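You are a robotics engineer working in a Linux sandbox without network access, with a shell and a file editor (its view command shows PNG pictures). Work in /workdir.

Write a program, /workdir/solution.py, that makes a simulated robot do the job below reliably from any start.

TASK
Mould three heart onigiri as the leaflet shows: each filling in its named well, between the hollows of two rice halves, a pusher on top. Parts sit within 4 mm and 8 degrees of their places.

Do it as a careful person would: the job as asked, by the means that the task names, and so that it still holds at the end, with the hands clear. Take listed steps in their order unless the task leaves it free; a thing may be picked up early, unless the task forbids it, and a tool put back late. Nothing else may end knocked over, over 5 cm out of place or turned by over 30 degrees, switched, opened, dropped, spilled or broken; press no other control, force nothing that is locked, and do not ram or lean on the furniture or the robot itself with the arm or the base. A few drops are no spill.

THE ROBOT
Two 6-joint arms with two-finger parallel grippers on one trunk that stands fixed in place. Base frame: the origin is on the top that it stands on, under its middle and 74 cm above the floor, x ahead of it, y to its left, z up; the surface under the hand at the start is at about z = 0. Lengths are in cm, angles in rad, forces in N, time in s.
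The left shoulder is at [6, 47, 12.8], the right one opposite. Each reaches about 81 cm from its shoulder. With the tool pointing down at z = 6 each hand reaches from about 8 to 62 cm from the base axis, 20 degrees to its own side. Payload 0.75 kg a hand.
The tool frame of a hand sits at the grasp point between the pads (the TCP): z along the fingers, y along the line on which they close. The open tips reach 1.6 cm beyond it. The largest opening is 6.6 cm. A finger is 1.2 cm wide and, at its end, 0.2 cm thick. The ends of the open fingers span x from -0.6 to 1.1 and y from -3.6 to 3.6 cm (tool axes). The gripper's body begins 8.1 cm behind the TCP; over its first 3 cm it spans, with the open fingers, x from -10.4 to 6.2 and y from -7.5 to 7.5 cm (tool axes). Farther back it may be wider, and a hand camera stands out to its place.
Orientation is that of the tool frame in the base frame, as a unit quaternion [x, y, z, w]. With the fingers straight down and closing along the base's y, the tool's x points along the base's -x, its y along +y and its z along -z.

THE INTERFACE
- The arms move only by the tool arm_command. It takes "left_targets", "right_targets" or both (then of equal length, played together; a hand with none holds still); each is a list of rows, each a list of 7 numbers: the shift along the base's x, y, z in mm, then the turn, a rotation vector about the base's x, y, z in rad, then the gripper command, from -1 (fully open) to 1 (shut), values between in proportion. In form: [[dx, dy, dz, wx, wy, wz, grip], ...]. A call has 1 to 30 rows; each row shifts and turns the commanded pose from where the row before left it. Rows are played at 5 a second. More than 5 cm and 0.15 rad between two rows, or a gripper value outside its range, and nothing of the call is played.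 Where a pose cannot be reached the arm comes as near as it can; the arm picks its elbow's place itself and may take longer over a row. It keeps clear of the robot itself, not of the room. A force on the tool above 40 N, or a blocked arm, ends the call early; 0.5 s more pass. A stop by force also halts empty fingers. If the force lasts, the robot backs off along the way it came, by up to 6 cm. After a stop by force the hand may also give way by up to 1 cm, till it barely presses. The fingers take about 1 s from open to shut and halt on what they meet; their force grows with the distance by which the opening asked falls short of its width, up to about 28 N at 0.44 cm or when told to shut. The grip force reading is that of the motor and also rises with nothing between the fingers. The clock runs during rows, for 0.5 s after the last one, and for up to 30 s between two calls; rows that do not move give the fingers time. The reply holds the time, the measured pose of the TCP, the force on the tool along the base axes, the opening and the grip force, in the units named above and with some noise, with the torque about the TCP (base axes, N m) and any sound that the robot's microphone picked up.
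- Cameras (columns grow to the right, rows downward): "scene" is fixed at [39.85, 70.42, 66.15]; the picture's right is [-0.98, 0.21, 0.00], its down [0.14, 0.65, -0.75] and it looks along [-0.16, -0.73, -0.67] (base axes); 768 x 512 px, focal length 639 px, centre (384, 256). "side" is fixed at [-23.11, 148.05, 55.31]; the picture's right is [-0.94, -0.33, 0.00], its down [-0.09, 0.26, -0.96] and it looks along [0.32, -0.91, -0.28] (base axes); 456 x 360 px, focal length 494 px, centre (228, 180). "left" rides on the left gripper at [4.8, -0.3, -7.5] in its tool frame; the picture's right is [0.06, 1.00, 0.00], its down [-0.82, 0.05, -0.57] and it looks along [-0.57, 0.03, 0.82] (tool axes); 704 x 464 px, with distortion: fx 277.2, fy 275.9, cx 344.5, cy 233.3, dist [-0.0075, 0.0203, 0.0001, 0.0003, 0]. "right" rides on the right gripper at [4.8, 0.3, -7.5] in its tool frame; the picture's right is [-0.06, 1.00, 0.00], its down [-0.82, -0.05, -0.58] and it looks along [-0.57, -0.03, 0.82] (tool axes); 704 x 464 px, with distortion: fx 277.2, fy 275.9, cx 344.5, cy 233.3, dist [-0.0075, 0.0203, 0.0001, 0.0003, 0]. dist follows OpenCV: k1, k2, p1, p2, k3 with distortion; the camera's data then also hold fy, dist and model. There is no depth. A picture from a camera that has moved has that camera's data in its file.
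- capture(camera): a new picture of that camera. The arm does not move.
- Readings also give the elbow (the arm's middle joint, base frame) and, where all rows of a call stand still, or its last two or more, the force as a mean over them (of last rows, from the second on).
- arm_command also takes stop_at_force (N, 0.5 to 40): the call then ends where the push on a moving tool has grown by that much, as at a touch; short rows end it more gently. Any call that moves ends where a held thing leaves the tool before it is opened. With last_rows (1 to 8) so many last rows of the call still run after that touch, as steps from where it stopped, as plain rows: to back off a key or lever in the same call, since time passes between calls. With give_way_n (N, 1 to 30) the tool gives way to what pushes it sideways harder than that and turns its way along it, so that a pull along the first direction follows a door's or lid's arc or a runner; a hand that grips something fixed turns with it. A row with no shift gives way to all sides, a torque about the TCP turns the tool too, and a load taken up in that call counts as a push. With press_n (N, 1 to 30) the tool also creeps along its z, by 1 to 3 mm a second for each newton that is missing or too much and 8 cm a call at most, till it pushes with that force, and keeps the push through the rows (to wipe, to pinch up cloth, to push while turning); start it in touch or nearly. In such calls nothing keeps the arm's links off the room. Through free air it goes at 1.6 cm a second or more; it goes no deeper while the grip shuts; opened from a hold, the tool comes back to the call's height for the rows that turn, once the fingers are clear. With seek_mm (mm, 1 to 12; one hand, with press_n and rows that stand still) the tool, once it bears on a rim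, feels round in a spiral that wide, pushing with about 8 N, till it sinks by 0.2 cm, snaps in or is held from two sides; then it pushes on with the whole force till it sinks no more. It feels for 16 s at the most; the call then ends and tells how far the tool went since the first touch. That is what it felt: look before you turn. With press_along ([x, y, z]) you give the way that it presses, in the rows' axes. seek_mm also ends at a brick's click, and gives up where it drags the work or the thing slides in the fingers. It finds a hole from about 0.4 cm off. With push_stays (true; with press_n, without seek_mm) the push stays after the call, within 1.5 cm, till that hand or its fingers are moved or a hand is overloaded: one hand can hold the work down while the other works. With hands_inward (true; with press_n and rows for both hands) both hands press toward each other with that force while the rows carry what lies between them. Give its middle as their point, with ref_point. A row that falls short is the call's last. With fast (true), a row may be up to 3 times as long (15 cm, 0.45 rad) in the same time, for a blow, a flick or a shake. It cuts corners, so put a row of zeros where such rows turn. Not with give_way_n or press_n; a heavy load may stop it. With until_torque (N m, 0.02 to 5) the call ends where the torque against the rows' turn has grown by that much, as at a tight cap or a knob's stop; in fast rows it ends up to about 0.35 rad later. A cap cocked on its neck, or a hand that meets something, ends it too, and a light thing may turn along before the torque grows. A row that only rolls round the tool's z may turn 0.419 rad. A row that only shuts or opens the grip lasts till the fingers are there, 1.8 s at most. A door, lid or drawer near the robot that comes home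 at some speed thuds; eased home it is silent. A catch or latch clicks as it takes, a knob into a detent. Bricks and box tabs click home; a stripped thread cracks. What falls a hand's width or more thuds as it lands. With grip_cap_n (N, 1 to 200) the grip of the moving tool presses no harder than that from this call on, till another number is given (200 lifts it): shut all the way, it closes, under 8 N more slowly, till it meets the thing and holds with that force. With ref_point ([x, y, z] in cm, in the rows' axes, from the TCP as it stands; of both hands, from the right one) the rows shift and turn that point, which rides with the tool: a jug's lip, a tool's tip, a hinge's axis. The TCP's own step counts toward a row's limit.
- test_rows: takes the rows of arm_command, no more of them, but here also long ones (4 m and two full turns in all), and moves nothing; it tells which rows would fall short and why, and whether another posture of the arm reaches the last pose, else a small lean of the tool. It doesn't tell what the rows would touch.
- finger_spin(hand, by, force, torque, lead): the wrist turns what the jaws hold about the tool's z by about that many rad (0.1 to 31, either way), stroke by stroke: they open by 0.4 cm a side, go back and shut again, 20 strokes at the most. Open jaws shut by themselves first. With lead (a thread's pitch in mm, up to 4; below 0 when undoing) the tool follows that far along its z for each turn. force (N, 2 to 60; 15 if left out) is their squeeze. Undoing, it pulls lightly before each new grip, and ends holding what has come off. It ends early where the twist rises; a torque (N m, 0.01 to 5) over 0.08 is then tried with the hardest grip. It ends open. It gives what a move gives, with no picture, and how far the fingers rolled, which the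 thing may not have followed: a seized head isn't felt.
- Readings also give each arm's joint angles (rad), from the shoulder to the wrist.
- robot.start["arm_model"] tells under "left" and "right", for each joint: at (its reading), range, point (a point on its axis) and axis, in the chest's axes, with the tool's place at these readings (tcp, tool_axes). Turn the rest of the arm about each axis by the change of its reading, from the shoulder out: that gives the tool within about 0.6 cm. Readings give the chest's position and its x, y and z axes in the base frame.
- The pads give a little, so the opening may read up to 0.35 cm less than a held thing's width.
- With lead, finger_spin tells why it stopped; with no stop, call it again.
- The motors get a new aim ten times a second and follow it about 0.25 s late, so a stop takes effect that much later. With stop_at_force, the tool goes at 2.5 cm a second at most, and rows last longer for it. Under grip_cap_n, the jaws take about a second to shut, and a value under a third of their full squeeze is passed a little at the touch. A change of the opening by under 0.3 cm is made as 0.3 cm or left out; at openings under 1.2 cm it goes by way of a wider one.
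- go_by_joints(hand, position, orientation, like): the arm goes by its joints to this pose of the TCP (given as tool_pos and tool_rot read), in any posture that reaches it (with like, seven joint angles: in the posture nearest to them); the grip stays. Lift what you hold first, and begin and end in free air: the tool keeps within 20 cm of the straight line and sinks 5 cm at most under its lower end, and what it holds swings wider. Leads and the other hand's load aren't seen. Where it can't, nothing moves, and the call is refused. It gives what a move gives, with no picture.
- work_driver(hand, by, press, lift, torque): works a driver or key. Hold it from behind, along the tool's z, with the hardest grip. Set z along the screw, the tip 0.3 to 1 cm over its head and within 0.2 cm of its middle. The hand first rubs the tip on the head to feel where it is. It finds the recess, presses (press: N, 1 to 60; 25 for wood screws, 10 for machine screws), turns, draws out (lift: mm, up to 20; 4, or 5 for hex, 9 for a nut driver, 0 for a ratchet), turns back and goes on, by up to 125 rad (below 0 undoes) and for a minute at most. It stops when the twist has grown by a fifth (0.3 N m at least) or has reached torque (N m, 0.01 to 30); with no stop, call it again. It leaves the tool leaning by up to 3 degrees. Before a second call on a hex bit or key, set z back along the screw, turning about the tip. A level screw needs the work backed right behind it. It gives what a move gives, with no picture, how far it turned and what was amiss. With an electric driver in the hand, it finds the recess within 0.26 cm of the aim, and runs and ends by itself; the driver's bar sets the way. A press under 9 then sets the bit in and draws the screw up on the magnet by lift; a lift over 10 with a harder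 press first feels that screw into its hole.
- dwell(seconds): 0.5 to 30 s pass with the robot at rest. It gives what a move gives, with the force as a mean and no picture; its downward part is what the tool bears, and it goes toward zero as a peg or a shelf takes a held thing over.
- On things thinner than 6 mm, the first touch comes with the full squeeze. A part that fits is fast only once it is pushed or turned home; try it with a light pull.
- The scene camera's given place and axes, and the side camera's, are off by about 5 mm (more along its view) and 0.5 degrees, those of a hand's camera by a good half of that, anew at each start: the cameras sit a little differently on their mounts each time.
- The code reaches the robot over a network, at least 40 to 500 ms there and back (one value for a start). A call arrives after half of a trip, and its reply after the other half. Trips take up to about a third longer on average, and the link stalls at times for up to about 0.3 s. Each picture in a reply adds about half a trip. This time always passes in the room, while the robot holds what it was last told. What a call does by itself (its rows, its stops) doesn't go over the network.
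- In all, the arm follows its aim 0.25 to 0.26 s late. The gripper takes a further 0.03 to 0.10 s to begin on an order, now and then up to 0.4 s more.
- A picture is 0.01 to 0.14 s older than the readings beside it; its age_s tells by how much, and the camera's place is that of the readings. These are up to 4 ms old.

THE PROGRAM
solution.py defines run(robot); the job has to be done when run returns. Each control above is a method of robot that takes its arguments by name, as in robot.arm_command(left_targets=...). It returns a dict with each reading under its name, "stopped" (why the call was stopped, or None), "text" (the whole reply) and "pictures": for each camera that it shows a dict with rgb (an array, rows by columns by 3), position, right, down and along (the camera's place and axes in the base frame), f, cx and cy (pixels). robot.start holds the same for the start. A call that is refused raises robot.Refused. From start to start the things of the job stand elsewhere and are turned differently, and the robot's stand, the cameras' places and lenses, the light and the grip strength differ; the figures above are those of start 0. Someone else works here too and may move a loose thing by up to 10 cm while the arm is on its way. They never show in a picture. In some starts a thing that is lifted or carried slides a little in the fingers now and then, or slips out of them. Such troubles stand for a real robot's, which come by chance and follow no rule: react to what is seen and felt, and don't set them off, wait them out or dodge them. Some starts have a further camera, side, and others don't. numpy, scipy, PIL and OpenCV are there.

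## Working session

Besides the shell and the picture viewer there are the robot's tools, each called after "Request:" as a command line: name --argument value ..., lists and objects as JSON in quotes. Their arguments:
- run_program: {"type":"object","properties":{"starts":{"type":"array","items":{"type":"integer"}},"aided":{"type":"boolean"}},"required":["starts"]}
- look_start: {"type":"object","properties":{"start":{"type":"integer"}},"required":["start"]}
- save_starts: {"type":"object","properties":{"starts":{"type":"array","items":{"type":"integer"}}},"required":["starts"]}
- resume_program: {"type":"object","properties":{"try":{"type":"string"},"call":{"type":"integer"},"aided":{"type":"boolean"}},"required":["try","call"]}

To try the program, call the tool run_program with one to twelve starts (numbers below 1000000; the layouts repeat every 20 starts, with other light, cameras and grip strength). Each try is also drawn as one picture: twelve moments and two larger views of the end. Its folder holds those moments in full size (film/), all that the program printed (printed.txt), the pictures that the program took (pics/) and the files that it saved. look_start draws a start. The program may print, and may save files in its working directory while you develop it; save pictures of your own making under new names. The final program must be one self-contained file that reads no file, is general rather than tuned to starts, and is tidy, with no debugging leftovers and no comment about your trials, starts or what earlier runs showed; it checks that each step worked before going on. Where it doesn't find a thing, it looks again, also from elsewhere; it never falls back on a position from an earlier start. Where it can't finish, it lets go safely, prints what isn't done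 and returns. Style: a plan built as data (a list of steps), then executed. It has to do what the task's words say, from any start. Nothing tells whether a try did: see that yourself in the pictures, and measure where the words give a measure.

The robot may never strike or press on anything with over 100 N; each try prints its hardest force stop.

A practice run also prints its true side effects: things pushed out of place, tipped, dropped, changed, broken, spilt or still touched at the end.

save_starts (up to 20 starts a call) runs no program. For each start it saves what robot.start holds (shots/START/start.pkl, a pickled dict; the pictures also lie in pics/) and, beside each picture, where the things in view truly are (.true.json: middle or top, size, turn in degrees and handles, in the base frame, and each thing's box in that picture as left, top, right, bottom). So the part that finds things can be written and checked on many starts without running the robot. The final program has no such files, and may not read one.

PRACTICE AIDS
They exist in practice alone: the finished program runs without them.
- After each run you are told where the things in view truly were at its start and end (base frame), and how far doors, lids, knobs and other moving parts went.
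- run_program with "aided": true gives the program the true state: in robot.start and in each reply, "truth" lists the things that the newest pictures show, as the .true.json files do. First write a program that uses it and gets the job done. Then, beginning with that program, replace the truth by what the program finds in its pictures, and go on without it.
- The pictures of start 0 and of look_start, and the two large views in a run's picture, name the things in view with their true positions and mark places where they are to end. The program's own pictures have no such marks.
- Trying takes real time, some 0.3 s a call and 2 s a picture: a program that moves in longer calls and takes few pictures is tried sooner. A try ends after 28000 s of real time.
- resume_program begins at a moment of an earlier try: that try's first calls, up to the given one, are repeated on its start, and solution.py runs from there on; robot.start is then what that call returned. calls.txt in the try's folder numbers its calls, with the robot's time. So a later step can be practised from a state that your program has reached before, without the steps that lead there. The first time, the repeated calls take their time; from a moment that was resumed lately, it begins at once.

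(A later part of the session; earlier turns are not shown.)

Request:
run_program --starts '[1000,2021,3042,4063,5084,6105,7126,8147,9168,10189,11210,12231]' --aided false

```text
start 1000: the program ran to its end; ended at 504 s after 406 calls; force stops 0; side effects: none; picture: runs/012_start1000/film.png
truly, at the start (base frame, cm): triple heart mould middle [28.9, -2.5, 2.6], turned -70.0 degrees; rice heart half middle [25.5, 20.7, 1.2], turned -90.0 degrees; rice heart half middle [26.2, 30.3, 1.2], turned 81.0 degrees; plum filling middle [35.4, -22.7, 1.2], turned -90.0 degrees; heart pusher middle [27.1, -32.5, 2.2], turned -96.0 degrees; rice heart half middle [33.8, 20.1, 1.2], turned -99.0 degrees; rice heart half middle [34.5, 29.6, 1.2], turned 88.0 degrees; salmon filling middle [42.4, -22.7, 1.2], turned -90.0 degrees; heart pusher middle [35.4, -32.5, 2.2], turned -87.0 degrees; rice heart half middle [42.1, 19.5, 1.2], turned -92.0 degrees; rice heart half middle [42.8, 29.0, 1.2], turned 90.0 degrees; kelp filling middle [28.4, -22.7, 1.2], turned -90.0 degrees; heart pusher middle [43.7, -32.5, 2.2], turned -83.0 degrees; black rice tray middle [34.2, 24.9, 0.7], turned -94.0 degrees; teal filling tray middle [35.4, -28.5, 0.7], turned -90.0 degrees; onigiri leaflet middle [60.6, -1.5, 13.3], turned -91.0 degrees
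truly, at the end (base frame, cm): triple heart mould middle [28.9, -2.5, 2.6], turned -70.0 degrees; rice heart half middle [27.2, 4.6, 1.8], turned -70.0 degrees; rice heart half middle [27.1, 4.6, 3.4], turned 110.0 degrees; plum filling middle [27.1, 4.6, 2.5], turned -53.0 degrees; heart pusher middle [27.1, 4.7, 6.0], turned -70.0 degrees; rice heart half middle [29.5, -2.3, 1.8], turned -69.0 degrees; rice heart half middle [29.6, -2.4, 3.4], turned 110.0 degrees; heart pusher middle [29.5, -2.3, 6.0], turned -71.0 degrees; rice heart half middle [32.2, -9.1, 1.8], turned -69.0 degrees; rice heart half middle [32.1, -9.1, 3.4], turned 110.0 degrees; heart pusher middle [32.2, -9.3, 6.0], turned -69.0 degrees; napkin middle [31.1, 45.6, 2.3], its own corners [[32.0, 44.0, 0.1], [40.3, 47.2, 0.2], [25.2, 47.5, 5.3], [21.7, 49.9, 0.1]], 15% lying open; teal filling tray middle [35.4, -28.5, 0.7], turned -90.0 degrees; black rice tray middle [34.2, 24.9, 0.7], turned -94.0 degrees

start 2021: the program ran to its end; ended at 502 s after 417 calls; force stops 0; side effects: none; picture: runs/012_start2021/film.png
truly, at the start (base frame, cm): triple heart mould middle [32.5, 0.9, 2.6], turned -150.0 degrees; rice heart half middle [24.9, 20.3, 1.2], turned -83.0 degrees; rice heart half middle [24.4, 29.9, 1.2], turned 88.0 degrees; plum filling middle [35.1, -23.4, 1.2], turned -93.0 degrees; heart pusher middle [26.2, -32.8, 2.2], turned -99.0 degrees; rice heart half middle [33.2, 20.8, 1.2], turned -92.0 degrees; rice heart half middle [32.7, 30.3, 1.2], turned 95.0 degrees; salmon filling middle [42.1, -23.8, 1.2], turned -93.0 degrees; heart pusher middle [34.5, -33.2, 2.2], turned -90.0 degrees; rice heart half middle [41.5, 21.2, 1.2], turned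 -85.0 degrees; rice heart half middle [41.0, 30.8, 1.2], turned 97.0 degrees; kelp filling middle [28.1, -23.1, 1.2], turned -93.0 degrees; heart pusher middle [42.8, -33.6, 2.2], turned -86.0 degrees; black rice tray middle [33.0, 25.6, 0.7], turned -87.0 degrees; teal filling tray middle [34.8, -29.2, 0.7], turned -93.0 degrees; onigiri leaflet middle [60.6, -5.5, 13.3], turned -89.0 degrees
truly, at the end (base frame, cm): triple heart mould middle [32.5, 0.9, 2.6], turned -150.0 degrees; rice heart half middle [26.5, -3.4, 1.8], turned -151.0 degrees; rice heart half middle [26.5, -3.4, 3.4], turned 31.0 degrees; heart pusher middle [32.9, 0.2, 6.0], turned -151.0 degrees; rice heart half middle [32.8, 0.1, 1.8], turned -149.0 degrees; rice heart half middle [33.0, 0.3, 3.4], turned 33.0 degrees; salmon filling middle [32.9, 0.2, 2.5], turned -59.0 degrees; heart pusher middle [26.5, -3.5, 6.0], turned -150.0 degrees; rice heart half middle [39.3, 3.9, 1.8], turned -149.0 degrees; rice heart half middle [39.3, 3.9, 3.4], turned 31.0 degrees; kelp filling middle [26.6, -3.6, 2.5], turned -61.0 degrees; heart pusher middle [39.3, 4.0, 6.0], turned -150.0 degrees; napkin middle [31.2, 45.6, 2.3], its own corners [[32.0, 44.0, 0.1], [40.3, 47.2, 0.2], [25.2, 47.5, 5.3], [21.7, 49.9, 0.1]], 15% lying open; teal filling tray middle [34.8, -29.2, 0.7], turned -93.0 degrees; black rice tray middle [33.0, 25.6, 0.7], turned -87.0 degrees

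start 3042: the program ran to its end; ended at 545 s after 407 calls; force stops 0; side effects: none; picture: runs/012_start3042/film.png
truly, at the start (base frame, cm): triple heart mould middle [33.7, -2.8, 2.6], turned -80.0 degrees; rice heart half middle [25.7, 19.3, 1.2], turned -90.0 degrees; rice heart half middle [26.3, 28.9, 1.2], turned 81.0 degrees; plum filling middle [34.8, -24.1, 1.2], turned -97.0 degrees; heart pusher middle [25.3, -32.8, 2.2], turned -103.0 degrees; rice heart half middle [34.0, 18.8, 1.2], turned -99.0 degrees; rice heart half middle [34.6, 28.4, 1.2], turned 88.0 degrees; salmon filling middle [41.8, -25.0, 1.2], turned -97.0 degrees; heart pusher middle [33.5, -33.9, 2.2], turned -94.0 degrees; rice heart half middle [42.3, 18.3, 1.2], turned -92.0 degrees; rice heart half middle [42.9, 27.9, 1.2], turned 90.0 degrees; kelp filling middle [27.9, -23.3, 1.2], turned -97.0 degrees; heart pusher middle [41.8, -34.9, 2.2], turned -90.0 degrees; black rice tray middle [34.3, 23.6, 0.7], turned -94.0 degrees; teal filling tray middle [34.1, -29.9, 0.7], turned -97.0 degrees; onigiri leaflet middle [60.9, 0.5, 13.3], turned -92.0 degrees
truly, at the end (base frame, cm): triple heart mould middle [33.7, -2.8, 2.6], turned -80.0 degrees; rice heart half middle [33.2, 4.6, 1.8], turned -80.0 degrees; rice heart half middle [33.1, 4.6, 3.4], turned 100.0 degrees; plum filling middle [33.2, 4.6, 2.5], turned -66.0 degrees; heart pusher middle [33.1, 4.7, 6.0], turned -81.0 degrees; rice heart half middle [34.4, -2.5, 1.8], turned -80.0 degrees; rice heart half middle [35.8, -9.8, 3.4], turned 101.0 degrees; salmon filling middle [34.6, -2.6, 2.5], turned -76.0 degrees; heart pusher middle [34.4, -2.7, 6.0], turned -80.0 degrees; rice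 heart half middle [35.9, -9.8, 1.8], turned -80.0 degrees; rice heart half middle [34.5, -2.7, 3.4], turned 98.0 degrees; kelp filling middle [35.9, -9.9, 2.5], turned -82.0 degrees; heart pusher middle [35.8, -9.8, 6.0], turned -79.0 degrees; napkin middle [31.2, 45.6, 2.3], its own corners [[32.0, 44.0, 0.1], [40.3, 47.2, 0.2], [25.3, 47.6, 5.2], [21.7, 49.9, 0.1]], 15% lying open; teal filling tray middle [34.1, -29.9, 0.7], turned -97.0 degrees; black rice tray middle [34.3, 23.6, 0.7], turned -94.0 degrees

start 4063: the program ran to its end; ended at 513 s after 384 calls; force stops 0; side effects: none; picture: runs/012_start4063/film.png
truly, at the start (base frame, cm): triple heart mould middle [31.9, -1.7, 2.6], turned -88.0 degrees; rice heart half middle [24.7, 20.0, 1.2], turned -90.0 degrees; rice heart half middle [25.4, 29.6, 1.2], turned 81.0 degrees; plum filling middle [35.4, -22.7, 1.2], turned -90.0 degrees; heart pusher middle [27.1, -32.5, 2.2], turned -96.0 degrees; rice heart half middle [33.0, 19.4, 1.2], turned -99.0 degrees; rice heart half middle [33.6, 29.0, 1.2], turned 88.0 degrees; salmon filling middle [42.4, -22.7, 1.2], turned -90.0 degrees; heart pusher middle [34.7, -30.3, 2.2], turned 138.0 degrees; rice heart half middle [41.3, 18.9, 1.2], turned -92.0 degrees; rice heart half middle [41.9, 28.5, 1.2], turned 90.0 degrees; kelp filling middle [28.4, -22.7, 1.2], turned -90.0 degrees; heart pusher middle [43.7, -32.5, 2.2], turned -83.0 degrees; black rice tray middle [33.4, 24.2, 0.7], turned -94.0 degrees; teal filling tray middle [35.4, -28.5, 0.7], turned -90.0 degrees; onigiri leaflet middle [60.2, -1.4, 13.3], turned -90.0 degrees
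truly, at the end (base frame, cm): triple heart mould middle [31.9, -1.7, 2.6], turned -88.0 degrees; rice heart half middle [32.5, 5.7, 3.4], turned 93.0 degrees; heart pusher middle [32.4, 5.7, 6.0], turned -90.0 degrees; rice heart half middle [33.0, -9.0, 1.8], turned -88.0 degrees; rice heart half middle [33.0, -9.1, 3.4], turned 92.0 degrees; heart pusher middle [33.0, -9.0, 6.0], turned -91.0 degrees; rice heart half middle [32.7, -1.6, 1.8], turned -86.0 degrees; rice heart half middle [32.7, -1.6, 3.4], turned 94.0 degrees; heart pusher middle [32.7, -1.6, 6.0], turned -88.0 degrees; napkin middle [31.2, 45.6, 2.3], its own corners [[32.0, 44.0, 0.1], [40.3, 47.2, 0.2], [25.3, 47.9, 5.1], [21.7, 49.9, 0.1]], 15% lying open; teal filling tray middle [35.4, -28.5, 0.7], turned -90.0 degrees; black rice tray middle [33.4, 24.2, 0.7], turned -94.0 degrees
the left arm stopped: stopped in row 2 (left hand): the held thing left the tool; the commanded pose is now the measured one

start 5084: the program ran to its end; ended at 554 s after 393 calls; force stops 0; side effects: none; picture: runs/012_start5084/film.png
truly, at the start (base frame, cm): triple heart mould middle [28.7, -2.3, 2.6], turned 42.0 degrees; rice heart half middle [25.0, 20.2, 1.2], turned -87.0 degrees; rice heart half middle [25.2, 29.8, 1.2], turned 84.0 degrees; plum filling middle [34.4, -23.4, 1.2], turned -88.0 degrees; heart pusher middle [26.5, -33.4, 2.2], turned -94.0 degrees; rice heart half middle [33.3, 20.1, 1.2], turned -96.0 degrees; rice heart half middle [33.5, 29.6, 1.2], turned 91.0 degrees; salmon filling middle [41.4, -23.1, 1.2], turned -88.0 degrees; heart pusher middle [34.7, -33.2, 2.2], turned -85.0 degrees; rice heart half middle [41.6, 19.9, 1.2], turned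 -89.0 degrees; rice heart half middle [41.8, 29.5, 1.2], turned 93.0 degrees; kelp filling middle [27.4, -23.6, 1.2], turned -88.0 degrees; heart pusher middle [43.0, -32.9, 2.2], turned -81.0 degrees; teal filling tray middle [34.6, -29.2, 0.7], turned -88.0 degrees; black rice tray middle [33.5, 24.9, 0.7], turned -91.0 degrees; onigiri leaflet middle [61.4, -1.4, 13.3], turned -89.0 degrees
truly, at the end (base frame, cm): triple heart mould middle [28.7, -2.2, 2.6], turned 42.0 degrees; rice heart half middle [22.6, -6.6, 1.8], turned 44.0 degrees; rice heart half middle [22.8, -6.8, 3.4], turned -138.0 degrees; plum filling middle [22.8, -6.6, 2.5], turned -55.0 degrees; heart pusher middle [33.6, 3.3, 6.0], turned 39.0 degrees; rice heart half middle [28.1, -1.7, 1.8], turned 42.0 degrees; rice heart half middle [28.1, -1.6, 3.4], turned -137.0 degrees; heart pusher middle [28.1, -1.6, 6.0], turned 44.0 degrees; rice heart half middle [33.6, 3.4, 1.8], turned 42.0 degrees; rice heart half middle [33.7, 3.2, 3.4], turned -139.0 degrees; kelp filling middle [33.6, 3.3, 2.5], turned -75.0 degrees; heart pusher middle [22.8, -6.6, 6.0], turned 42.0 degrees; napkin middle [31.2, 45.6, 2.3], its own corners [[32.0, 44.0, 0.1], [40.3, 47.2, 0.2], [25.2, 47.5, 5.3], [21.7, 49.9, 0.1]], 15% lying open; teal filling tray middle [34.6, -29.2, 0.7], turned -88.0 degrees; black rice tray middle [33.5, 24.9, 0.7], turned -91.0 degrees

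start 6105: the program ran to its end; ended at 646 s after 390 calls; force stops 0; side effects: none; picture: runs/012_start6105/film.png
truly, at the start (base frame, cm): triple heart mould middle [26.9, -2.5, 2.6], turned -91.0 degrees; rice heart half middle [26.3, 19.1, 1.2], turned -80.0 degrees; rice heart half middle [25.4, 28.7, 1.2], turned 91.0 degrees; plum filling middle [35.4, -22.7, 1.2], turned -90.0 degrees; heart pusher middle [27.1, -32.5, 2.2], turned -96.0 degrees; rice heart half middle [34.6, 20.0, 1.2], turned -89.0 degrees; rice heart half middle [33.6, 29.5, 1.2], turned 98.0 degrees; salmon filling middle [42.4, -22.7, 1.2], turned -90.0 degrees; heart pusher middle [34.7, -31.3, 2.2], turned 64.0 degrees; rice heart half middle [42.9, 20.8, 1.2], turned -82.0 degrees; rice heart half middle [41.9, 30.4, 1.2], turned 100.0 degrees; kelp filling middle [28.4, -22.7, 1.2], turned -90.0 degrees; heart pusher middle [43.7, -32.5, 2.2], turned -83.0 degrees; teal filling tray middle [35.4, -28.5, 0.7], turned -90.0 degrees; black rice tray middle [34.2, 24.8, 0.7], turned -84.0 degrees; onigiri leaflet middle [60.4, -1.5, 13.3], turned -91.0 degrees
truly, at the end (base frame, cm): triple heart mould middle [26.9, -2.5, 2.6], turned -91.0 degrees; rice heart half middle [27.8, 4.8, 1.8], turned -92.0 degrees; rice heart half middle [27.8, 4.8, 3.4], turned 88.0 degrees; plum filling middle [27.8, 4.9, 2.5], turned -28.0 degrees; heart pusher middle [27.8, 4.9, 6.0], turned -91.0 degrees; rice heart half middle [27.7, -2.5, 1.8], turned -90.0 degrees; rice heart half middle [27.6, -2.5, 3.4], turned 87.0 degrees; salmon filling middle [27.7, -2.7, 2.5], turned -29.0 degrees; heart pusher middle [27.5, -9.9, 6.0], turned -91.0 degrees; rice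 heart half middle [27.5, -9.8, 1.8], turned -92.0 degrees; rice heart half middle [27.5, -9.9, 3.4], turned 89.0 degrees; kelp filling middle [27.5, -9.8, 2.5], turned -6.0 degrees; heart pusher middle [27.7, -2.6, 6.0], turned -92.0 degrees; napkin middle [31.1, 45.6, 2.3], its own corners [[32.0, 44.0, 0.1], [40.3, 47.2, 0.2], [25.2, 47.5, 5.3], [21.7, 49.9, 0.1]], 15% lying open; teal filling tray middle [35.4, -28.5, 0.7], turned -90.0 degrees; black rice tray middle [34.2, 24.8, 0.7], turned -84.0 degrees

start 7126: the program ran to its end; ended at 547 s after 397 calls; force stops 0; side effects: none; picture: runs/012_start7126/film.png
truly, at the start (base frame, cm): triple heart mould middle [28.7, -2.5, 2.6], turned -96.0 degrees; rice heart half middle [25.4, 18.9, 1.2], turned -74.0 degrees; rice heart half middle [23.5, 28.3, 1.2], turned 97.0 degrees; plum filling middle [35.4, -22.7, 1.2], turned -90.0 degrees; heart pusher middle [27.1, -32.5, 2.2], turned -96.0 degrees; rice heart half middle [33.5, 20.6, 1.2], turned -83.0 degrees; rice heart half middle [31.6, 30.0, 1.2], turned 104.0 degrees; salmon filling middle [42.4, -22.7, 1.2], turned -90.0 degrees; heart pusher middle [35.4, -32.5, 2.2], turned -87.0 degrees; rice heart half middle [41.7, 22.3, 1.2], turned -76.0 degrees; rice heart half middle [39.7, 31.7, 1.2], turned 106.0 degrees; kelp filling middle [28.4, -22.7, 1.2], turned -90.0 degrees; heart pusher middle [43.7, -32.5, 2.2], turned -83.0 degrees; black rice tray middle [32.6, 25.3, 0.7], turned -78.0 degrees; teal filling tray middle [35.4, -28.5, 0.7], turned -90.0 degrees; onigiri leaflet middle [60.5, -2.2, 13.3], turned -91.0 degrees
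truly, at the end (base frame, cm): triple heart mould middle [28.7, -2.5, 2.6], turned -96.0 degrees; rice heart half middle [29.4, -2.7, 1.8], turned -95.0 degrees; rice heart half middle [30.1, 4.7, 3.4], turned 85.0 degrees; plum filling middle [30.1, 4.8, 2.5], turned -58.0 degrees; heart pusher middle [30.1, 4.7, 6.0], turned -96.0 degrees; rice heart half middle [30.1, 4.8, 1.8], turned -95.0 degrees; rice heart half middle [29.3, -2.5, 3.4], turned 84.0 degrees; salmon filling middle [29.4, -2.7, 2.5], turned -30.0 degrees; heart pusher middle [29.4, -2.6, 6.0], turned -96.0 degrees; rice heart half middle [28.7, -10.1, 1.8], turned -93.0 degrees; rice heart half middle [28.6, -9.9, 3.4], turned 80.0 degrees; kelp filling middle [28.7, -10.1, 2.5], turned -87.0 degrees; heart pusher middle [28.6, -10.0, 6.0], turned -95.0 degrees; napkin middle [31.1, 45.6, 2.3], its own corners [[32.0, 44.0, 0.1], [40.3, 47.2, 0.2], [25.2, 47.5, 5.3], [21.7, 49.9, 0.1]], 15% lying open; teal filling tray middle [35.4, -28.5, 0.7], turned -90.0 degrees; black rice tray middle [32.6, 25.3, 0.7], turned -78.0 degrees

start 8147: the program ran to its end; ended at 691 s after 433 calls; force stops 0; side effects: none; picture: runs/012_start8147/film.png
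truly, at the start (base frame, cm): triple heart mould middle [34.9, -2.8, 2.6], turned -93.0 degrees; rice heart half middle [25.0, 20.2, 1.2], turned -85.0 degrees; rice heart half middle [24.8, 29.9, 1.2], turned 86.0 degrees; plum filling middle [36.5, -24.2, 1.2], turned -54.0 degrees; heart pusher middle [27.1, -32.5, 2.2], turned -96.0 degrees; rice heart half middle [33.1, 19.1, 1.2], turned 16.0 degrees; rice heart half middle [33.1, 30.0, 1.2], turned 93.0 degrees; salmon filling middle [42.4, -22.7, 1.2], turned -90.0 degrees; heart pusher middle [35.4, -32.5, 2.2], turned -87.0 degrees; rice heart half middle [41.6, 20.6, 1.2], turned -87.0 degrees; rice heart half middle [41.4, 30.2, 1.2], turned 95.0 degrees; kelp filling middle [28.4, -22.7, 1.2], turned -90.0 degrees; heart pusher middle [43.7, -32.5, 2.2], turned -83.0 degrees; teal filling tray middle [35.4, -28.5, 0.7], turned -90.0 degrees; black rice tray middle [33.2, 25.2, 0.7], turned -89.0 degrees; onigiri leaflet middle [62.1, -6.4, 13.3], turned -90.0 degrees
truly, at the end (base frame, cm): triple heart mould middle [34.9, -2.8, 2.6], turned -93.0 degrees; rice heart half middle [35.6, -2.8, 1.8], turned -93.0 degrees; rice heart half middle [36.2, 4.5, 3.4], turned 87.0 degrees; plum filling middle [36.1, 4.4, 2.5], turned 6.0 degrees; heart pusher middle [36.2, 4.5, 6.0], turned -93.0 degrees; rice heart half middle [35.3, -10.1, 1.8], turned -93.0 degrees; rice heart half middle [35.3, -10.1, 3.4], turned 88.0 degrees; salmon filling middle [35.7, -2.9, 2.5], turned -43.0 degrees; heart pusher middle [35.7, -2.9, 6.0], turned -94.0 degrees; rice heart half middle [35.6, -2.9, 3.4], turned 87.0 degrees; kelp filling middle [35.2, -10.3, 2.5], turned -83.0 degrees; heart pusher middle [35.3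, -10.2, 6.0], turned -93.0 degrees; napkin middle [31.2, 45.6, 2.2], its own corners [[32.0, 44.0, 0.1], [40.3, 47.2, 0.2], [25.4, 48.0, 4.9], [21.7, 49.9, 0.1]], 15% lying open; teal filling tray middle [35.4, -28.5, 0.7], turned -90.0 degrees; black rice tray middle [33.2, 25.2, 0.7], turned -89.0 degrees
the lower half is not where it was

start 9168: the program ran to its end; ended at 520 s after 427 calls; force stops 0; side effects: none; picture: runs/012_start9168/film.png
truly, at the start (base frame, cm): triple heart mould middle [31.2, -3.5, 2.6], turned 170.0 degrees; rice heart half middle [25.9, 20.5, 1.2], turned -89.0 degrees; rice heart half middle [26.3, 30.1, 1.2], turned 82.0 degrees; plum filling middle [34.6, -24.4, 1.2], turned -89.0 degrees; heart pusher middle [26.4, -34.3, 2.2], turned -95.0 degrees; rice heart half middle [34.2, 20.1, 1.2], turned -98.0 degrees; rice heart half middle [34.6, 29.7, 1.2], turned 89.0 degrees; salmon filling middle [41.6, -24.3, 1.2], turned -89.0 degrees; heart pusher middle [34.7, -34.2, 2.2], turned -86.0 degrees; rice heart half middle [42.4, 19.7, 1.2], turned -91.0 degrees; rice heart half middle [42.9, 29.3, 1.2], turned 91.0 degrees; kelp filling middle [27.6, -24.5, 1.2], turned -89.0 degrees; heart pusher middle [43.0, -34.1, 2.2], turned -82.0 degrees; teal filling tray middle [34.7, -30.2, 0.7], turned -89.0 degrees; black rice tray middle [34.4, 24.9, 0.7], turned -93.0 degrees; onigiri leaflet middle [61.1, -3.6, 13.3], turned -90.0 degrees
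truly, at the end (base frame, cm): triple heart mould middle [31.3, -3.5, 2.6], turned 169.0 degrees; rice heart half middle [23.9, -3.0, 1.8], turned 169.0 degrees; rice heart half middle [23.7, -3.0, 3.4], turned -11.0 degrees; plum filling middle [38.3, -5.7, 2.5], turned -64.0 degrees; heart pusher middle [38.4, -5.7, 6.0], turned 172.0 degrees; rice heart half middle [31.2, -4.3, 1.8], turned 169.0 degrees; rice heart half middle [31.2, -4.4, 3.4], turned -11.0 degrees; salmon filling middle [31.0, -4.3, 2.5], turned -86.0 degrees; heart pusher middle [31.1, -4.3, 6.0], turned 170.0 degrees; rice heart half middle [38.3, -5.7, 1.8], turned 172.0 degrees; rice heart half middle [38.4, -5.7, 3.4], turned -5.0 degrees; heart pusher middle [23.8, -2.9, 6.0], turned 174.0 degrees; napkin middle [31.2, 45.6, 2.3], its own corners [[32.0, 44.0, 0.1], [40.3, 47.2, 0.2], [25.2, 47.5, 5.3], [21.7, 49.9, 0.1]], 15% lying open; teal filling tray middle [34.7, -30.2, 0.7], turned -89.0 degrees; black rice tray middle [34.4, 24.9, 0.7], turned -93.0 degrees

start 10189: the program ran to its end; ended at 534 s after 414 calls; force stops 0; side effects: none; picture: runs/012_start10189/film.png
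truly, at the start (base frame, cm): triple heart mould middle [33.2, -1.6, 2.6], turned -77.0 degrees; rice heart half middle [24.6, 20.4, 1.2], turned -88.0 degrees; rice heart half middle [24.9, 30.0, 1.2], turned 83.0 degrees; plum filling middle [33.8, -22.8, 1.2], turned -86.0 degrees; heart pusher middle [26.1, -33.1, 2.2], turned -92.0 degrees; rice heart half middle [32.9, 20.1, 1.2], turned -97.0 degrees; rice heart half middle [33.2, 29.6, 1.2], turned 90.0 degrees; salmon filling middle [40.8, -22.3, 1.2], turned -86.0 degrees; heart pusher middle [34.4, -32.6, 2.2], turned -83.0 degrees; rice heart half middle [41.1, 19.7, 1.2], turned -90.0 degrees; rice heart half middle [41.5, 29.3, 1.2], turned 92.0 degrees; kelp filling middle [26.8, -23.3, 1.2], turned -86.0 degrees; heart pusher middle [42.7, -32.0, 2.2], turned -79.0 degrees; black rice tray middle [33.1, 24.8, 0.7], turned -92.0 degrees; teal filling tray middle [34.2, -28.6, 0.7], turned -86.0 degrees; onigiri leaflet middle [62.1, -2.7, 13.3], turned -90.0 degrees
truly, at the end (base frame, cm): triple heart mould middle [33.2, -1.6, 2.6], turned -77.0 degrees; rice heart half middle [35.6, -8.6, 3.4], turned 105.0 degrees; heart pusher middle [32.3, 5.7, 6.0], turned -77.0 degrees; rice heart half middle [33.9, -1.5, 1.8], turned -77.0 degrees; rice heart half middle [32.3, 5.6, 3.4], turned 104.0 degrees; heart pusher middle [33.9, -1.5, 6.0], turned -77.0 degrees; rice heart half middle [35.6, -8.6, 1.8], turned -77.0 degrees; rice heart half middle [33.9, -1.5, 3.4], turned 103.0 degrees; heart pusher middle [35.6, -8.7, 6.0], turned -76.0 degrees; napkin middle [31.2, 45.6, 2.3], its own corners [[32.0, 44.0, 0.1], [40.3, 47.2, 0.2], [25.2, 47.5, 5.3], [21.7, 49.9, 0.1]], 15% lying open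; teal filling tray middle [34.2, -28.6, 0.7], turned -86.0 degrees; black rice tray middle [33.1, 24.8, 0.7], turned -92.0 degrees
the upper half is not where it was

start 11210: the program ran to its end; ended at 645 s after 380 calls; force stops 0; side effects: none; picture: runs/012_start11210/film.png
truly, at the start (base frame, cm): triple heart mould middle [31.7, -0.6, 2.6], turned 15.0 degrees; rice heart half middle [23.8, 21.3, 1.2], turned -95.0 degrees; rice heart half middle [25.4, 30.8, 1.2], turned 76.0 degrees; plum filling middle [35.8, -23.8, 1.2], turned 76.0 degrees; heart pusher middle [27.1, -32.5, 2.2], turned -96.0 degrees; rice heart half middle [32.0, 19.9, 1.2], turned -104.0 degrees; rice heart half middle [33.6, 29.4, 1.2], turned 83.0 degrees; salmon filling middle [42.4, -22.7, 1.2], turned -90.0 degrees; heart pusher middle [35.4, -32.5, 2.2], turned -87.0 degrees; rice heart half middle [40.2, 18.5, 1.2], turned -97.0 degrees; rice heart half middle [41.8, 28.0, 1.2], turned 85.0 degrees; kelp filling middle [28.4, -22.7, 1.2], turned -90.0 degrees; heart pusher middle [43.7, -32.5, 2.2], turned -83.0 degrees; black rice tray middle [32.8, 24.6, 0.7], turned -99.0 degrees; teal filling tray middle [35.4, -28.5, 0.7], turned -90.0 degrees; onigiri leaflet middle [60.9, -5.0, 13.3], turned -93.0 degrees
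truly, at the end (base frame, cm): triple heart mould middle [31.7, -0.6, 2.6], turned 15.0 degrees; rice heart half middle [24.3, -1.9, 1.8], turned 16.0 degrees; rice heart half middle [24.2, -1.8, 3.4], turned -165.0 degrees; heart pusher middle [38.6, 2.1, 6.0], turned 16.0 degrees; rice heart half middle [31.5, 0.0, 3.4], turned -164.0 degrees; heart pusher middle [31.4, 0.1, 6.0], turned 16.0 degrees; rice heart half middle [38.6, 2.1, 1.8], turned 15.0 degrees; rice heart half middle [38.6, 2.0, 3.4], turned -165.0 degrees; heart pusher middle [24.4, -1.8, 6.0], turned 15.0 degrees; napkin middle [31.2, 45.6, 2.3], its own corners [[32.0, 44.0, 0.1], [40.3, 47.2, 0.2], [25.2, 47.5, 5.3], [21.7, 49.9, 0.1]], 15% lying open; teal filling tray middle [35.4, -28.5, 0.7], turned -90.0 degrees; black rice tray middle [32.8, 24.6, 0.7], turned -99.0 degrees

start 12231: the program ran to its end; ended at 510 s after 403 calls; force stops 0; side effects: none; picture: runs/012_start12231/film.png
truly, at the start (base frame, cm): triple heart mould middle [29.6, -1.2, 2.6], turned -88.0 degrees; rice heart half middle [27.1, 19.7, 1.2], turned -86.0 degrees; rice heart half middle [27.0, 29.3, 1.2], turned 85.0 degrees; plum filling middle [33.4, -22.6, 1.2], turned -87.0 degrees; heart pusher middle [25.6, -32.8, 2.2], turned -93.0 degrees; rice heart half middle [35.1, 22.2, 1.2], turned 7.0 degrees; rice heart half middle [35.3, 29.3, 1.2], turned 92.0 degrees; salmon filling middle [40.4, -22.2, 1.2], turned -87.0 degrees; heart pusher middle [33.9, -32.4, 2.2], turned -84.0 degrees; rice heart half middle [43.7, 19.7, 1.2], turned -88.0 degrees; rice heart half middle [43.6, 29.3, 1.2], turned 94.0 degrees; kelp filling middle [26.4, -23.0, 1.2], turned -87.0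 degrees; heart pusher middle [42.2, -31.9, 2.2], turned -80.0 degrees; black rice tray middle [35.4, 24.5, 0.7], turned -90.0 degrees; teal filling tray middle [33.7, -28.4, 0.7], turned -87.0 degrees; onigiri leaflet middle [61.0, -1.9, 13.3], turned -92.0 degrees
truly, at the end (base frame, cm): triple heart mould middle [29.6, -1.2, 2.6], turned -88.0 degrees; rice heart half middle [30.1, 6.3, 1.8], turned -87.0 degrees; rice heart half middle [30.1, 6.2, 3.4], turned 93.0 degrees; heart pusher middle [30.1, 6.3, 6.0], turned -88.0 degrees; rice heart half middle [30.3, -1.2, 1.8], turned -88.0 degrees; rice heart half middle [30.5, -1.2, 3.4], turned 92.0 degrees; heart pusher middle [30.4, -1.2, 6.0], turned -88.0 degrees; rice heart half middle [30.7, -8.4, 1.8], turned -88.0 degrees; rice heart half middle [30.8, -8.6, 3.4], turned 93.0 degrees; heart pusher middle [30.7, -8.5, 6.0], turned -90.0 degrees; napkin middle [31.1, 45.6, 2.3], its own corners [[32.0, 44.0, 0.1], [40.3, 47.2, 0.2], [25.2, 47.5, 5.3], [21.7, 49.9, 0.1]], 15% lying open; teal filling tray middle [33.7, -28.4, 0.7], turned -87.0 degrees; black rice tray middle [35.4, 24.5, 0.7], turned -90.0 degrees
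the left arm stopped: stopped in row 5 (left hand): the held thing left the tool; the commanded pose is now the measured one
```

```bash
cd /workdir; ls; ls runs | tail -30; wc -l solution.py; cmp solution.py core.py && echo same
```

```text
arm0.py
build.sh
core.py
dev.py
fing.py
geo.py
kin.py
mfit.py
mont.py
old10
old6
old8
pics
runs
shots
solution.py
src
start0
tmp
010_start65
010_start67
010_start68
010_start69
010_start70
010_start72
010_start73
010_start76
010_start78
010_start79
011_start80
011_start81
011_start84
011_start86
011_start88
011_start93
011_start96
011_start97
012_start1000
012_start10189
012_start11210
012_start12231
012_start2021
012_start3042
012_start4063
012_start5084
012_start6105
012_start7126
012_start8147
012_start9168
1482 solution.py
same
```

```bash
cd /workdir; sed -n 1,420p solution.py
```

```text
"""Mould three heart onigiri: lower rice halves, fillings, upper rice halves, pushers.

PLAN lists the steps and Job carries them out. Things are found by their outlines in the hand
cameras' pictures, which also tell how far each hand truly is from where its motors read it.
Lengths are in cm, angles in rad and forces in N. Poses are 4 x 4 matrices.
"""
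from collections import namedtuple
from copy import copy

import cv2
import numpy as np
from scipy.spatial.transform import Rotation

X, Y, Z = np.eye(3)
deg = np.radians


# ---------------------------------------------------------------- geometry

def frame(origin=(0, 0, 0), axes=None):
    pose = np.eye(4)
    pose[:3, 3] = origin
    if axes is not None:
        pose[:3, :3] = axes
    return pose


def turn(vector):
    return cv2.Rodrigues(np.asarray(vector, float))[0]


def upright(x, y, z, yaw):
    return frame((x, y, z), turn(Z * yaw))


def inverse(pose):
    return frame(-pose[:3, 3] @ pose[:3, :3], pose[:3, :3].T)


def apply(pose, points):
    return np.asarray(points) @ pose[:3, :3].T + pose[:3, 3]


def gap(goal, pose):
    """The shift and the rotation vector, in base axes, that take pose to goal."""
    spin = Rotation.from_matrix(goal[:3, :3] @ pose[:3, :3].T).as_rotvec()
    return np.r_[goal[:3, 3] - pose[:3, 3], spin]


def moved(pose, step):
    return frame(pose[:3, 3] + step[:3], turn(step[3:]) @ pose[:3, :3])


def raised(pose, height):
    return frame(Z * height) @ pose


def length(vectors):
    return np.linalg.norm(vectors, axis=-1)


def unit(vectors):
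    return vectors / np.maximum(length(vectors), 1e-9)[..., None]


def angle_about(axis, start, end):
    start, end = start - axis * (axis @ start), end - axis * (axis @ end)
    return np.arctan2(axis @ np.cross(start, end), start @ end)


def wrapped(angle):
    return (angle + np.pi) % (2 * np.pi) - np.pi


def lattice(*spans):
    ticks = [np.linspace(low, high, count) for low, high, count in spans]
    return np.stack(np.meshgrid(*ticks), -1).reshape(-1, 3)


def depth_inside(hull_of, points):
    """How far each 2D point lies inside the convex hull of others; below 0 outside."""
    hull = cv2.convexHull(np.float32(hull_of))[:, 0]
    sides = unit(np.roll(hull, -1, axis=0) - hull)
    inward = np.c_[-sides[:, 1], sides[:, 0]]
    return (points @ inward.T - (hull * inward).sum(1)).min(1)


# ---------------------------------------------------------------- the things and their shapes

def arc(start, end, count):
    angles = start + (end - start) * (np.arange(count) + 0.5) / count
    return np.c_[np.cos(angles), np.sin(angles), np.zeros(count)]


def circle(radius, y=0.0, count=36):
    normals = arc(0, 2 * np.pi, count)
    return normals * radius + Y * y, normals


def rounded_box(width, depth, radius):
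    points, normals = [], []
    for k in range(4):
        a, b = (width / 2, depth / 2) if k % 2 == 0 else (depth / 2, width / 2)
        side = X * a + Y * np.linspace(radius - b, b - radius, int(3 * b))[:, None]
        corner = arc(0, np.pi / 2, 5)
        quarter = turn(Z * k * np.pi / 2)
        points.append(np.vstack([side, [a - radius, b - radius, 0] + radius * corner]) @ quarter.T)
        normals.append(np.vstack([np.tile(X, (len(side), 1)), corner]) @ quarter.T)
    return np.vstack(points), np.vstack(normals)


# The heart is two round lobes and a rounded point, joined by straight flanks.
LOBE, LOBE_RADIUS = np.array([1.25, 0.96, 0]), 1.44
POINT, POINT_RADIUS = np.array([0, -2.1, 0]), 0.3
FLANK = (np.arctan2(*(LOBE - POINT)[1::-1]) - np.pi / 2
         - np.arcsin((LOBE_RADIUS - POINT_RADIUS) / length(LOBE - POINT)))


def heart(grow=0.0, centre=(0, 0, 0)):
    """Points and outward normals of the heart, its lobes towards +y, grown all round."""
    big, small = LOBE_RADIUS + grow, POINT_RADIUS + grow
    point, flank = arc(-np.pi / 2, FLANK, 2), arc(FLANK, FLANK, 13)
    lobe = arc(FLANK, np.pi - np.arccos(LOBE[0] / big) - 0.1, 18)
    straight = np.linspace(POINT + small * flank[0], LOBE + big * flank[0], len(flank))
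    points = np.vstack([POINT + small * point, straight, LOBE + big * lobe])
    normals = np.vstack([point, flank, lobe])
    mirror = np.array([-1, 1, 1])
    return (np.vstack([points, points[::-1] * mirror]) + centre,
            np.vstack([normals, normals[::-1] * mirror]))


class Contour:
    """An outline swept through rings of (growth, height), with the cue that shows its edge."""

    def __init__(self, outline, rings, cue=None, roughness=0.02):
        points, self.normals = outline
        self.rings = np.array([points + grow * self.normals + Z * z for grow, z in rings])
        self.cue, self.roughness = cue, roughness


Shape = namedtuple("Shape", "kind contours radius height")


def lump(cue, radius, flare):
    """A filling; its radius, and how that grows with height, are Fourier series of the angle."""
    angles = np.linspace(0, 2 * np.pi, 48, endpoint=False)
    waves = np.array([wave(k * angles) for k in range(5) for wave in (np.cos, np.sin)])
    waves = np.delete(waves, 1, axis=0).T
    points = (waves @ radius)[:, None] * np.c_[waves[:, 1:3], 0 * angles]
    normals = unit(np.cross(np.roll(points, -1, axis=0) - np.roll(points, 1, axis=0), Z))
    rings = [(grow + (z - 0.8) * (waves[:, :3] @ flare)[:, None], z)
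             for grow, z in [(-0.23, 0.15), (0, 0.5), (0, 0.9), (-0.13, 1.25), (-0.4, 1.5)]]
    return Shape("filling", [Contour((points, normals), rings, cue, 0.06)], 0.85, 1.6)


TRAY_FLOOR, TRAY_RIM, WELL_FLOOR, RIM = 0.4, 1.3, 1.0, 5.1  # heights over the table
RICE_HEIGHT, HOLLOW_DEPTH = 1.6, 0.8
LIP, MOUTH = 0.43, 0.3  # by how much a well's rim and its opening outgrow a half
# The wells' middles in the mould's frame, in the order of their labels.
WELLS = {name: np.array([7.39 * k, 0.745, 0])
         for k, name in enumerate(("plum", "salmon", "kelp"), start=-1)}

MOULD = Shape("mould",
              [Contour(rounded_box(23.16, 10.35, 1.4), [(0, 0), (0, WELL_FLOOR)], "pink")]
              + [Contour(heart(LIP, at), [(0, RIM)], "lip") for at in WELLS.values()]
              + [Contour(heart(MOUTH, at), [(0, RIM)], "mouth") for at in WELLS.values()]
              + [Contour(heart(LIP, at), [(0.1, WELL_FLOOR), (0.05, RIM)])
                 for at in WELLS.values()],
              11.0, RIM)
RICE = Shape("rice", [Contour(heart(), [(0, 0.2), (0, 1.33)], "pale", 0.05)], 2.4, RICE_HEIGHT)
RICE_IN_WELL = RICE._replace(contours=[Contour(heart(-0.08), [(0, 1.33)], "pale", 0.05)])
PUSHER = Shape("pusher", [Contour(heart(0.01), [(0, 0.05), (0, 0.46)], "pale"),
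                          Contour(circle(1.17, 0.04), [(0, 2.45), (0, 3.42)], "pale"),
                          Contour(circle(0.75), [(0, 0.4), (0, 2.4)])], 2.4, 3.6)
FILLINGS = {
    "plum": lump("plum", [0.8, -0.1, -0.07, -0.01, -0.1, 0.06, -0.05, 0, -0.02], [-0.09, 0.1, 0]),
    "salmon": lump("salmon", [0.83, 0.04, 0, 0.02, 0.04, -0.02, 0, 0, -0.04], [0.17, 0.11, 0.3]),
    "kelp": lump("kelp", [0.81, 0.02, -0.07, 0.03, 0.02, 0.03, -0.02, 0, 0.03], [0, -0.05, 0.16])}
SHAPES = {"lower half": RICE, "upper half": RICE, "pusher": PUSHER, **FILLINGS}


class Thing:
    """Something on the table; the origin of its pose lies under its middle.

    `shown` is the share of its outline that was in view when it was last looked for, and
    `support` the share of that at which the picture had an edge.
    """

    def __init__(self, name, shape, pose):
        self.name, self.shape, self.pose = name, shape, pose
        self.shown, self.support = 0.0, 0.0

    def __str__(self):
        return self.name

    @property
    def at(self):
        return self.pose[:3, 3]

    def shift(self, step):
        self.pose = moved(self.pose, step)

# ---------------------------------------------------------------- pictures

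# One finger in the tool frame, with the hand shut.
FINGER_EDGES = np.array([[[1.70, 2.50, -3.05], [0.83, 0.17, 1.80]],
                         [[0.83, 0.00, 1.80], [-0.22, 0.00, 1.80]],
                         [[-0.22, 0.00, 1.80], [-2.48, 0.66, -4.32]]])
FINGER_BODY = np.array([[1.7, 2.5, -3.05], [0.83, 0.17, 1.8], [0.83, 0, 1.8], [-0.22, 0, 1.8],
                        [-3.0, 0.8, -5.7], [1.5, 0.9, -7.0], [1.8, 6.0, -6.0], [2.35, 3.0, -4.1]])
EDGE_CONTRAST = 0.03
WORK_SPAN = (9, 49)  # how far ahead things are looked for
HUES = {name: np.float32(1.15 * np.cos(deg(hue - np.array([0, 120, 240]))))
        for name, hue in dict(plum=0, salmon=42, kelp=95, white=150, pink=290).items()}


def sample(image, pixels):
    if not len(pixels):
        return np.zeros(pixels.shape[:-1] + image.shape[2:])
    flat = np.float32(pixels).reshape(len(pixels), -1, 2)
    values = cv2.remap(image, flat, None, cv2.INTER_LINEAR, borderMode=cv2.BORDER_REPLICATE)
    return values.reshape(pixels.shape[:-1] + image.shape[2:])


def camera_pose(picture):
    axes = np.array([picture["right"], picture["down"], picture["along"]], float).T
    return frame(picture["position"], Rotation.from_matrix(axes).as_matrix())


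def peaks(response, offsets):
    """The best offset of each row, the nearer ones preferred, and its response."""
    nearness = 1 - 0.4 * (offsets / offsets[-1]) ** 2
    k = np.clip((response * nearness).argmax(1), 1, len(offsets) - 2)
    a, b, c = (response[np.arange(len(k)), k + i] for i in (-1, 0, 1))
    fraction = np.clip(0.5 * (a - c) / np.minimum(a - 2 * b + c, -1e-6), -1, 1)
    return offsets[k] + fraction * (offsets[1] - offsets[0]), b


class View:
    """One picture of a hand's camera, with the best estimate of where that hand truly was."""

    def __init__(self, picture, tool, mount, opening):
        self.rgb = cv2.GaussianBlur(np.float32(picture["rgb"]), (0, 0), 0.8)
        self.focal = np.array([picture["f"], picture.get("fy", picture["f"])])
        self.centre = np.array([picture["cx"], picture["cy"]])
        self.lens = np.array(picture.get("dist", np.zeros(5)), float)
        self.tool, self.mount, self.opening = tool, mount, opening
        self.tone = np.log(self.rgb + 20)
        self.cues = {name: self.tone @ weights for name, weights in HUES.items()}
        green = self.tone[..., 1].copy()
        self.cues.update(pale=self.rgb.min(2) / 160, lip=green, mouth=-green)
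        self.fields = {}
        self.clear = self.clear_of_fingers()

    @property
    def camera(self):
        return self.tool @ self.mount

    def pixels(self, points):
        local = apply(inverse(self.camera), points)
        flat = np.clip(local[..., :2] / np.maximum(local[..., 2:], 0.2), -6, 6)
        x, y = flat[..., 0], flat[..., 1]
        k1, k2, p1, p2, k3 = self.lens
        r2 = np.minimum(x * x + y * y, 3.0)
        radial = 1 + r2 * (k1 + r2 * (k2 + r2 * k3))
        bent = np.stack([x * radial + 2 * p1 * x * y + p2 * (r2 + 2 * x * x),
                         y * radial + 2 * p2 * x * y + p1 * (r2 + 2 * y * y)], -1)
        return bent * self.focal + self.centre

    def slopes(self, points, normals):
        """Pixels along each picture normal for a cm of each point along the base axes."""
        base = self.pixels(points)
        return np.stack([((self.pixels(points + 0.01 * axis) - base) * normals).sum(1) / 0.01
                         for axis in (X, Y, Z)], 1)

    def finger(self, points, sign):
        return apply(self.tool, (points + Y * self.opening / 2) * [1, sign, 1])

    def clear_of_fingers(self):
        """For each pixel, its distance from the fingers and from the picture's border."""
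        free = np.zeros(self.rgb.shape[:2], np.uint8)
        free[2:-1, 1:-1] = 1
        for sign in (-1, 1):
            cv2.fillPoly(free, [np.int32(self.pixels(self.finger(FINGER_BODY, sign)))], 0)
        return cv2.distanceTransform(free, cv2.DIST_L2, 3)

    def contrast(self, pixels, normals):
        """The step in colour across each pixel, whichever way it goes."""
        return length(sample(self.tone, pixels + 1.5 * normals)
                      - sample(self.tone, pixels - 1.5 * normals))

    def sharpness(self, points, normals, shifts):
        """For each shift of an outline, how well it then lies on edges."""
        pixels = self.pixels(points + shifts[:, None])
        return np.minimum(self.contrast(pixels, normals), 0.4).mean(1)

    def find_mount(self):
        """Corrects the camera's place on the hand by the fingers' edges; returns the support."""
        along = np.linspace(0.1, 0.9, 24)[:, None]
        lines = [self.finger(edge, sign) for sign in (-1, 1) for edge in FINGER_EDGES]
        points = np.vstack([a + (b - a) * along for a, b in lines])
        ahead = np.vstack([a + (b - a) * (along + 0.01) for a, b in lines])
        normals = unit(self.pixels(ahead) - self.pixels(points))[:, ::-1] * [1, -1]

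        def follow_fingers(shift):
            self.mount = frame(-shift @ self.tool[:3, :3]) @ self.mount

        shifts = lattice(*[(-0.84, 0.84, 15)] * 3)
        follow_fingers(shifts[self.sharpness(points, normals, shifts).argmax()])
        for reach in (4, 3, 2, 2):
            offsets = np.arange(-reach, reach + 0.1, 0.5)
            profile = self.pixels(points)[:, None] + offsets[:, None] * normals[:, None]
            misses, strength = peaks(self.contrast(profile, normals[:, None]), offsets)
            weights = np.sqrt(np.minimum(strength, 0.5) / (1 + (3 * misses / reach) ** 2))
            slopes = self.slopes(points, normals) * weights[:, None]
            follow_fingers(np.linalg.lstsq(slopes, misses * weights, rcond=None)[0])
        self.clear = self.clear_of_fingers()
        return np.mean((abs(misses) < 1) & (strength > 0.2))

    def silhouette(self, contour, pose):
        """The contour's outermost points in the picture, and their outward normals there."""
        rings = apply(pose, contour.rings)
        pixels = self.pixels(rings)
        outward = contour.normals @ pose[:3, :3].T
        tangent = self.pixels(rings[-1] + 0.01 * np.cross(pose[:3, 2], outward)) - pixels[-1]
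        normals = unit(tangent)[:, ::-1] * [-1, 1]
        ring, index = (pixels * normals).sum(-1).argmax(0), np.arange(len(normals))
        return rings[ring, index], normals

    def solids(self, things):
        """What may hide other things: each contour's pixels and its top."""
        solids = []
        for thing in things:
            for contour in thing.shape.contours:
                if contour.cue not in ("pink", "lip", "mouth"):
                    points = apply(thing.pose, contour.rings).reshape(-1, 3)
                    ahead = unit(points - self.camera[:3, 3]) @ self.camera[:3, 2] > 0.3
                    if ahead.sum() > 8:
                        solids.append((contour, thing, self.pixels(points[ahead]),
                                       points[:, 2].max()))
        return solids

    def outline(self, thing, solids, margin=4):
        """The thing's edge points that nothing hides, as (contour, points, normals)."""
        parts, total, own = [], 0, self.solids([thing])
        for contour in thing.shape.contours:
            if contour.cue is None:
                continue
            points, normals = self.silhouette(contour, thing.pose)
            pixels, shown = self.pixels(points), np.ones(len(points), bool)
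            for other, _, hull, top in own:
                if other is not contour:
                    behind = (points[:, 2] < top - 0.2) | (other.cue == contour.cue)
                    shown &= ~behind | (depth_inside(hull, pixels) < -margin)
            total += shown.sum()
            shown &= sample(self.clear, pixels) > margin
            for _, owner, hull, top in solids:
                behind = shown & (points[:, 2] < top - 0.2)
                if owner is not thing and behind.any():
                    shown &= ~behind | (depth_inside(hull, pixels) < -margin)
            if shown.any():
                parts.append((contour, points[shown], normals[shown]))
        thing.shown = sum(len(points) for _, points, _ in parts) / max(total, 1)
        return parts

    def edges(self, cue, points, normals, reach):
        """How far along its normal each point's edge lies, and whether there is one."""
        offsets = np.arange(-int(2 * reach) - 5, int(2 * reach) + 6) / 2
        profile = self.pixels(points)[:, None] + offsets[:, None] * normals[:, None]
        sideways = (normals[:, ::-1] * [1, -1])[:, None]
        values = sum(sample(self.cues[cue], profile + k * sideways) for k in (-1.5, 0, 1.5)) / 3
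        if cue == "lip":
            response = values[:, 5:-5] - np.maximum(values[:, :-10], values[:, 10:])
        else:
            response = values[:, 2:-8] - values[:, 8:-2]
        misses, strength = peaks(response, offsets[5:-5])
        return misses, strength > EDGE_CONTRAST * (1 if cue == "lip" else 2)

    def field(self, cue):
        """A blurred and levelled map of the cue's edges, to search in."""
        if cue not in self.fields:
            image = self.cues[cue]
            if cue == "lip":
                ridge = np.maximum(image - cv2.GaussianBlur(image, (0, 0), 2.5), 0)
                field = cv2.GaussianBlur(cv2.dilate(ridge / (ridge + 0.05), None), (0, 0), 1.5)
            else:
                soft = cv2.GaussianBlur(image, (0, 0), 2.0)
                slope = -np.dstack(np.gradient(soft)[::-1])
                field = slope / (length(slope)[..., None] + 0.03)
            field[self.clear < 3] = 0
            self.fields[cue] = np.float32(field)
        return self.fields[cue]

    def search(self, thing, others, radius, swing):
        """Slides and turns a thing on its support to where its edges suit the picture best."""
        start, hiding = thing.pose, self.solids(others)
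        step = max(2.5 * length(thing.at - self.camera[:3, 3]) / self.focal[0], radius / 12)
        count, turns = round(radius / step), round(swing * max(thing.shape.radius, 2) / 0.33)
        shifts = lattice(*[(-count * step, count * step, 2 * count + 1)] * 2, (0, 0, 1))
        shifts = shifts[length(shifts) <= radius + step / 2]
        best, least = start, np.inf
        for yaw in np.linspace(-swing, swing, 2 * turns + 1) if turns else [0]:
            thing.pose = moved(start, np.r_[0, 0, 0, Z * yaw])
            scores, count = np.zeros(len(shifts)), 10
            for contour, points, normals in self.outline(thing, hiding):
                if contour.cue == "mouth":  # seen coarsely, it is dark only in an empty well
                    continue
                values = sample(self.field(contour.cue), self.pixels(points[::2] + shifts[:, None]))
                scores += (values if values.ndim == 2 else (values * normals[::2]).sum(2)).sum(1)
                count += values.shape[1]
            costs = 0.03 * length(shifts) / radius - scores / count
            if costs.min() < least:
                best, least = frame(shifts[costs.argmin()]) @ thing.pose, costs.min()
        thing.pose = best

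    def measure(self, things, others, reach):
        """How far the edges lie off the outlines, and how that changes with hand and things."""
        solids, width = self.solids(things + others), 6 + 6 * len(things)
        rows, misses, shares = [np.zeros((0, width))], [[]], [np.zeros((0, len(things)))]
        for k, thing in enumerate(things):
```

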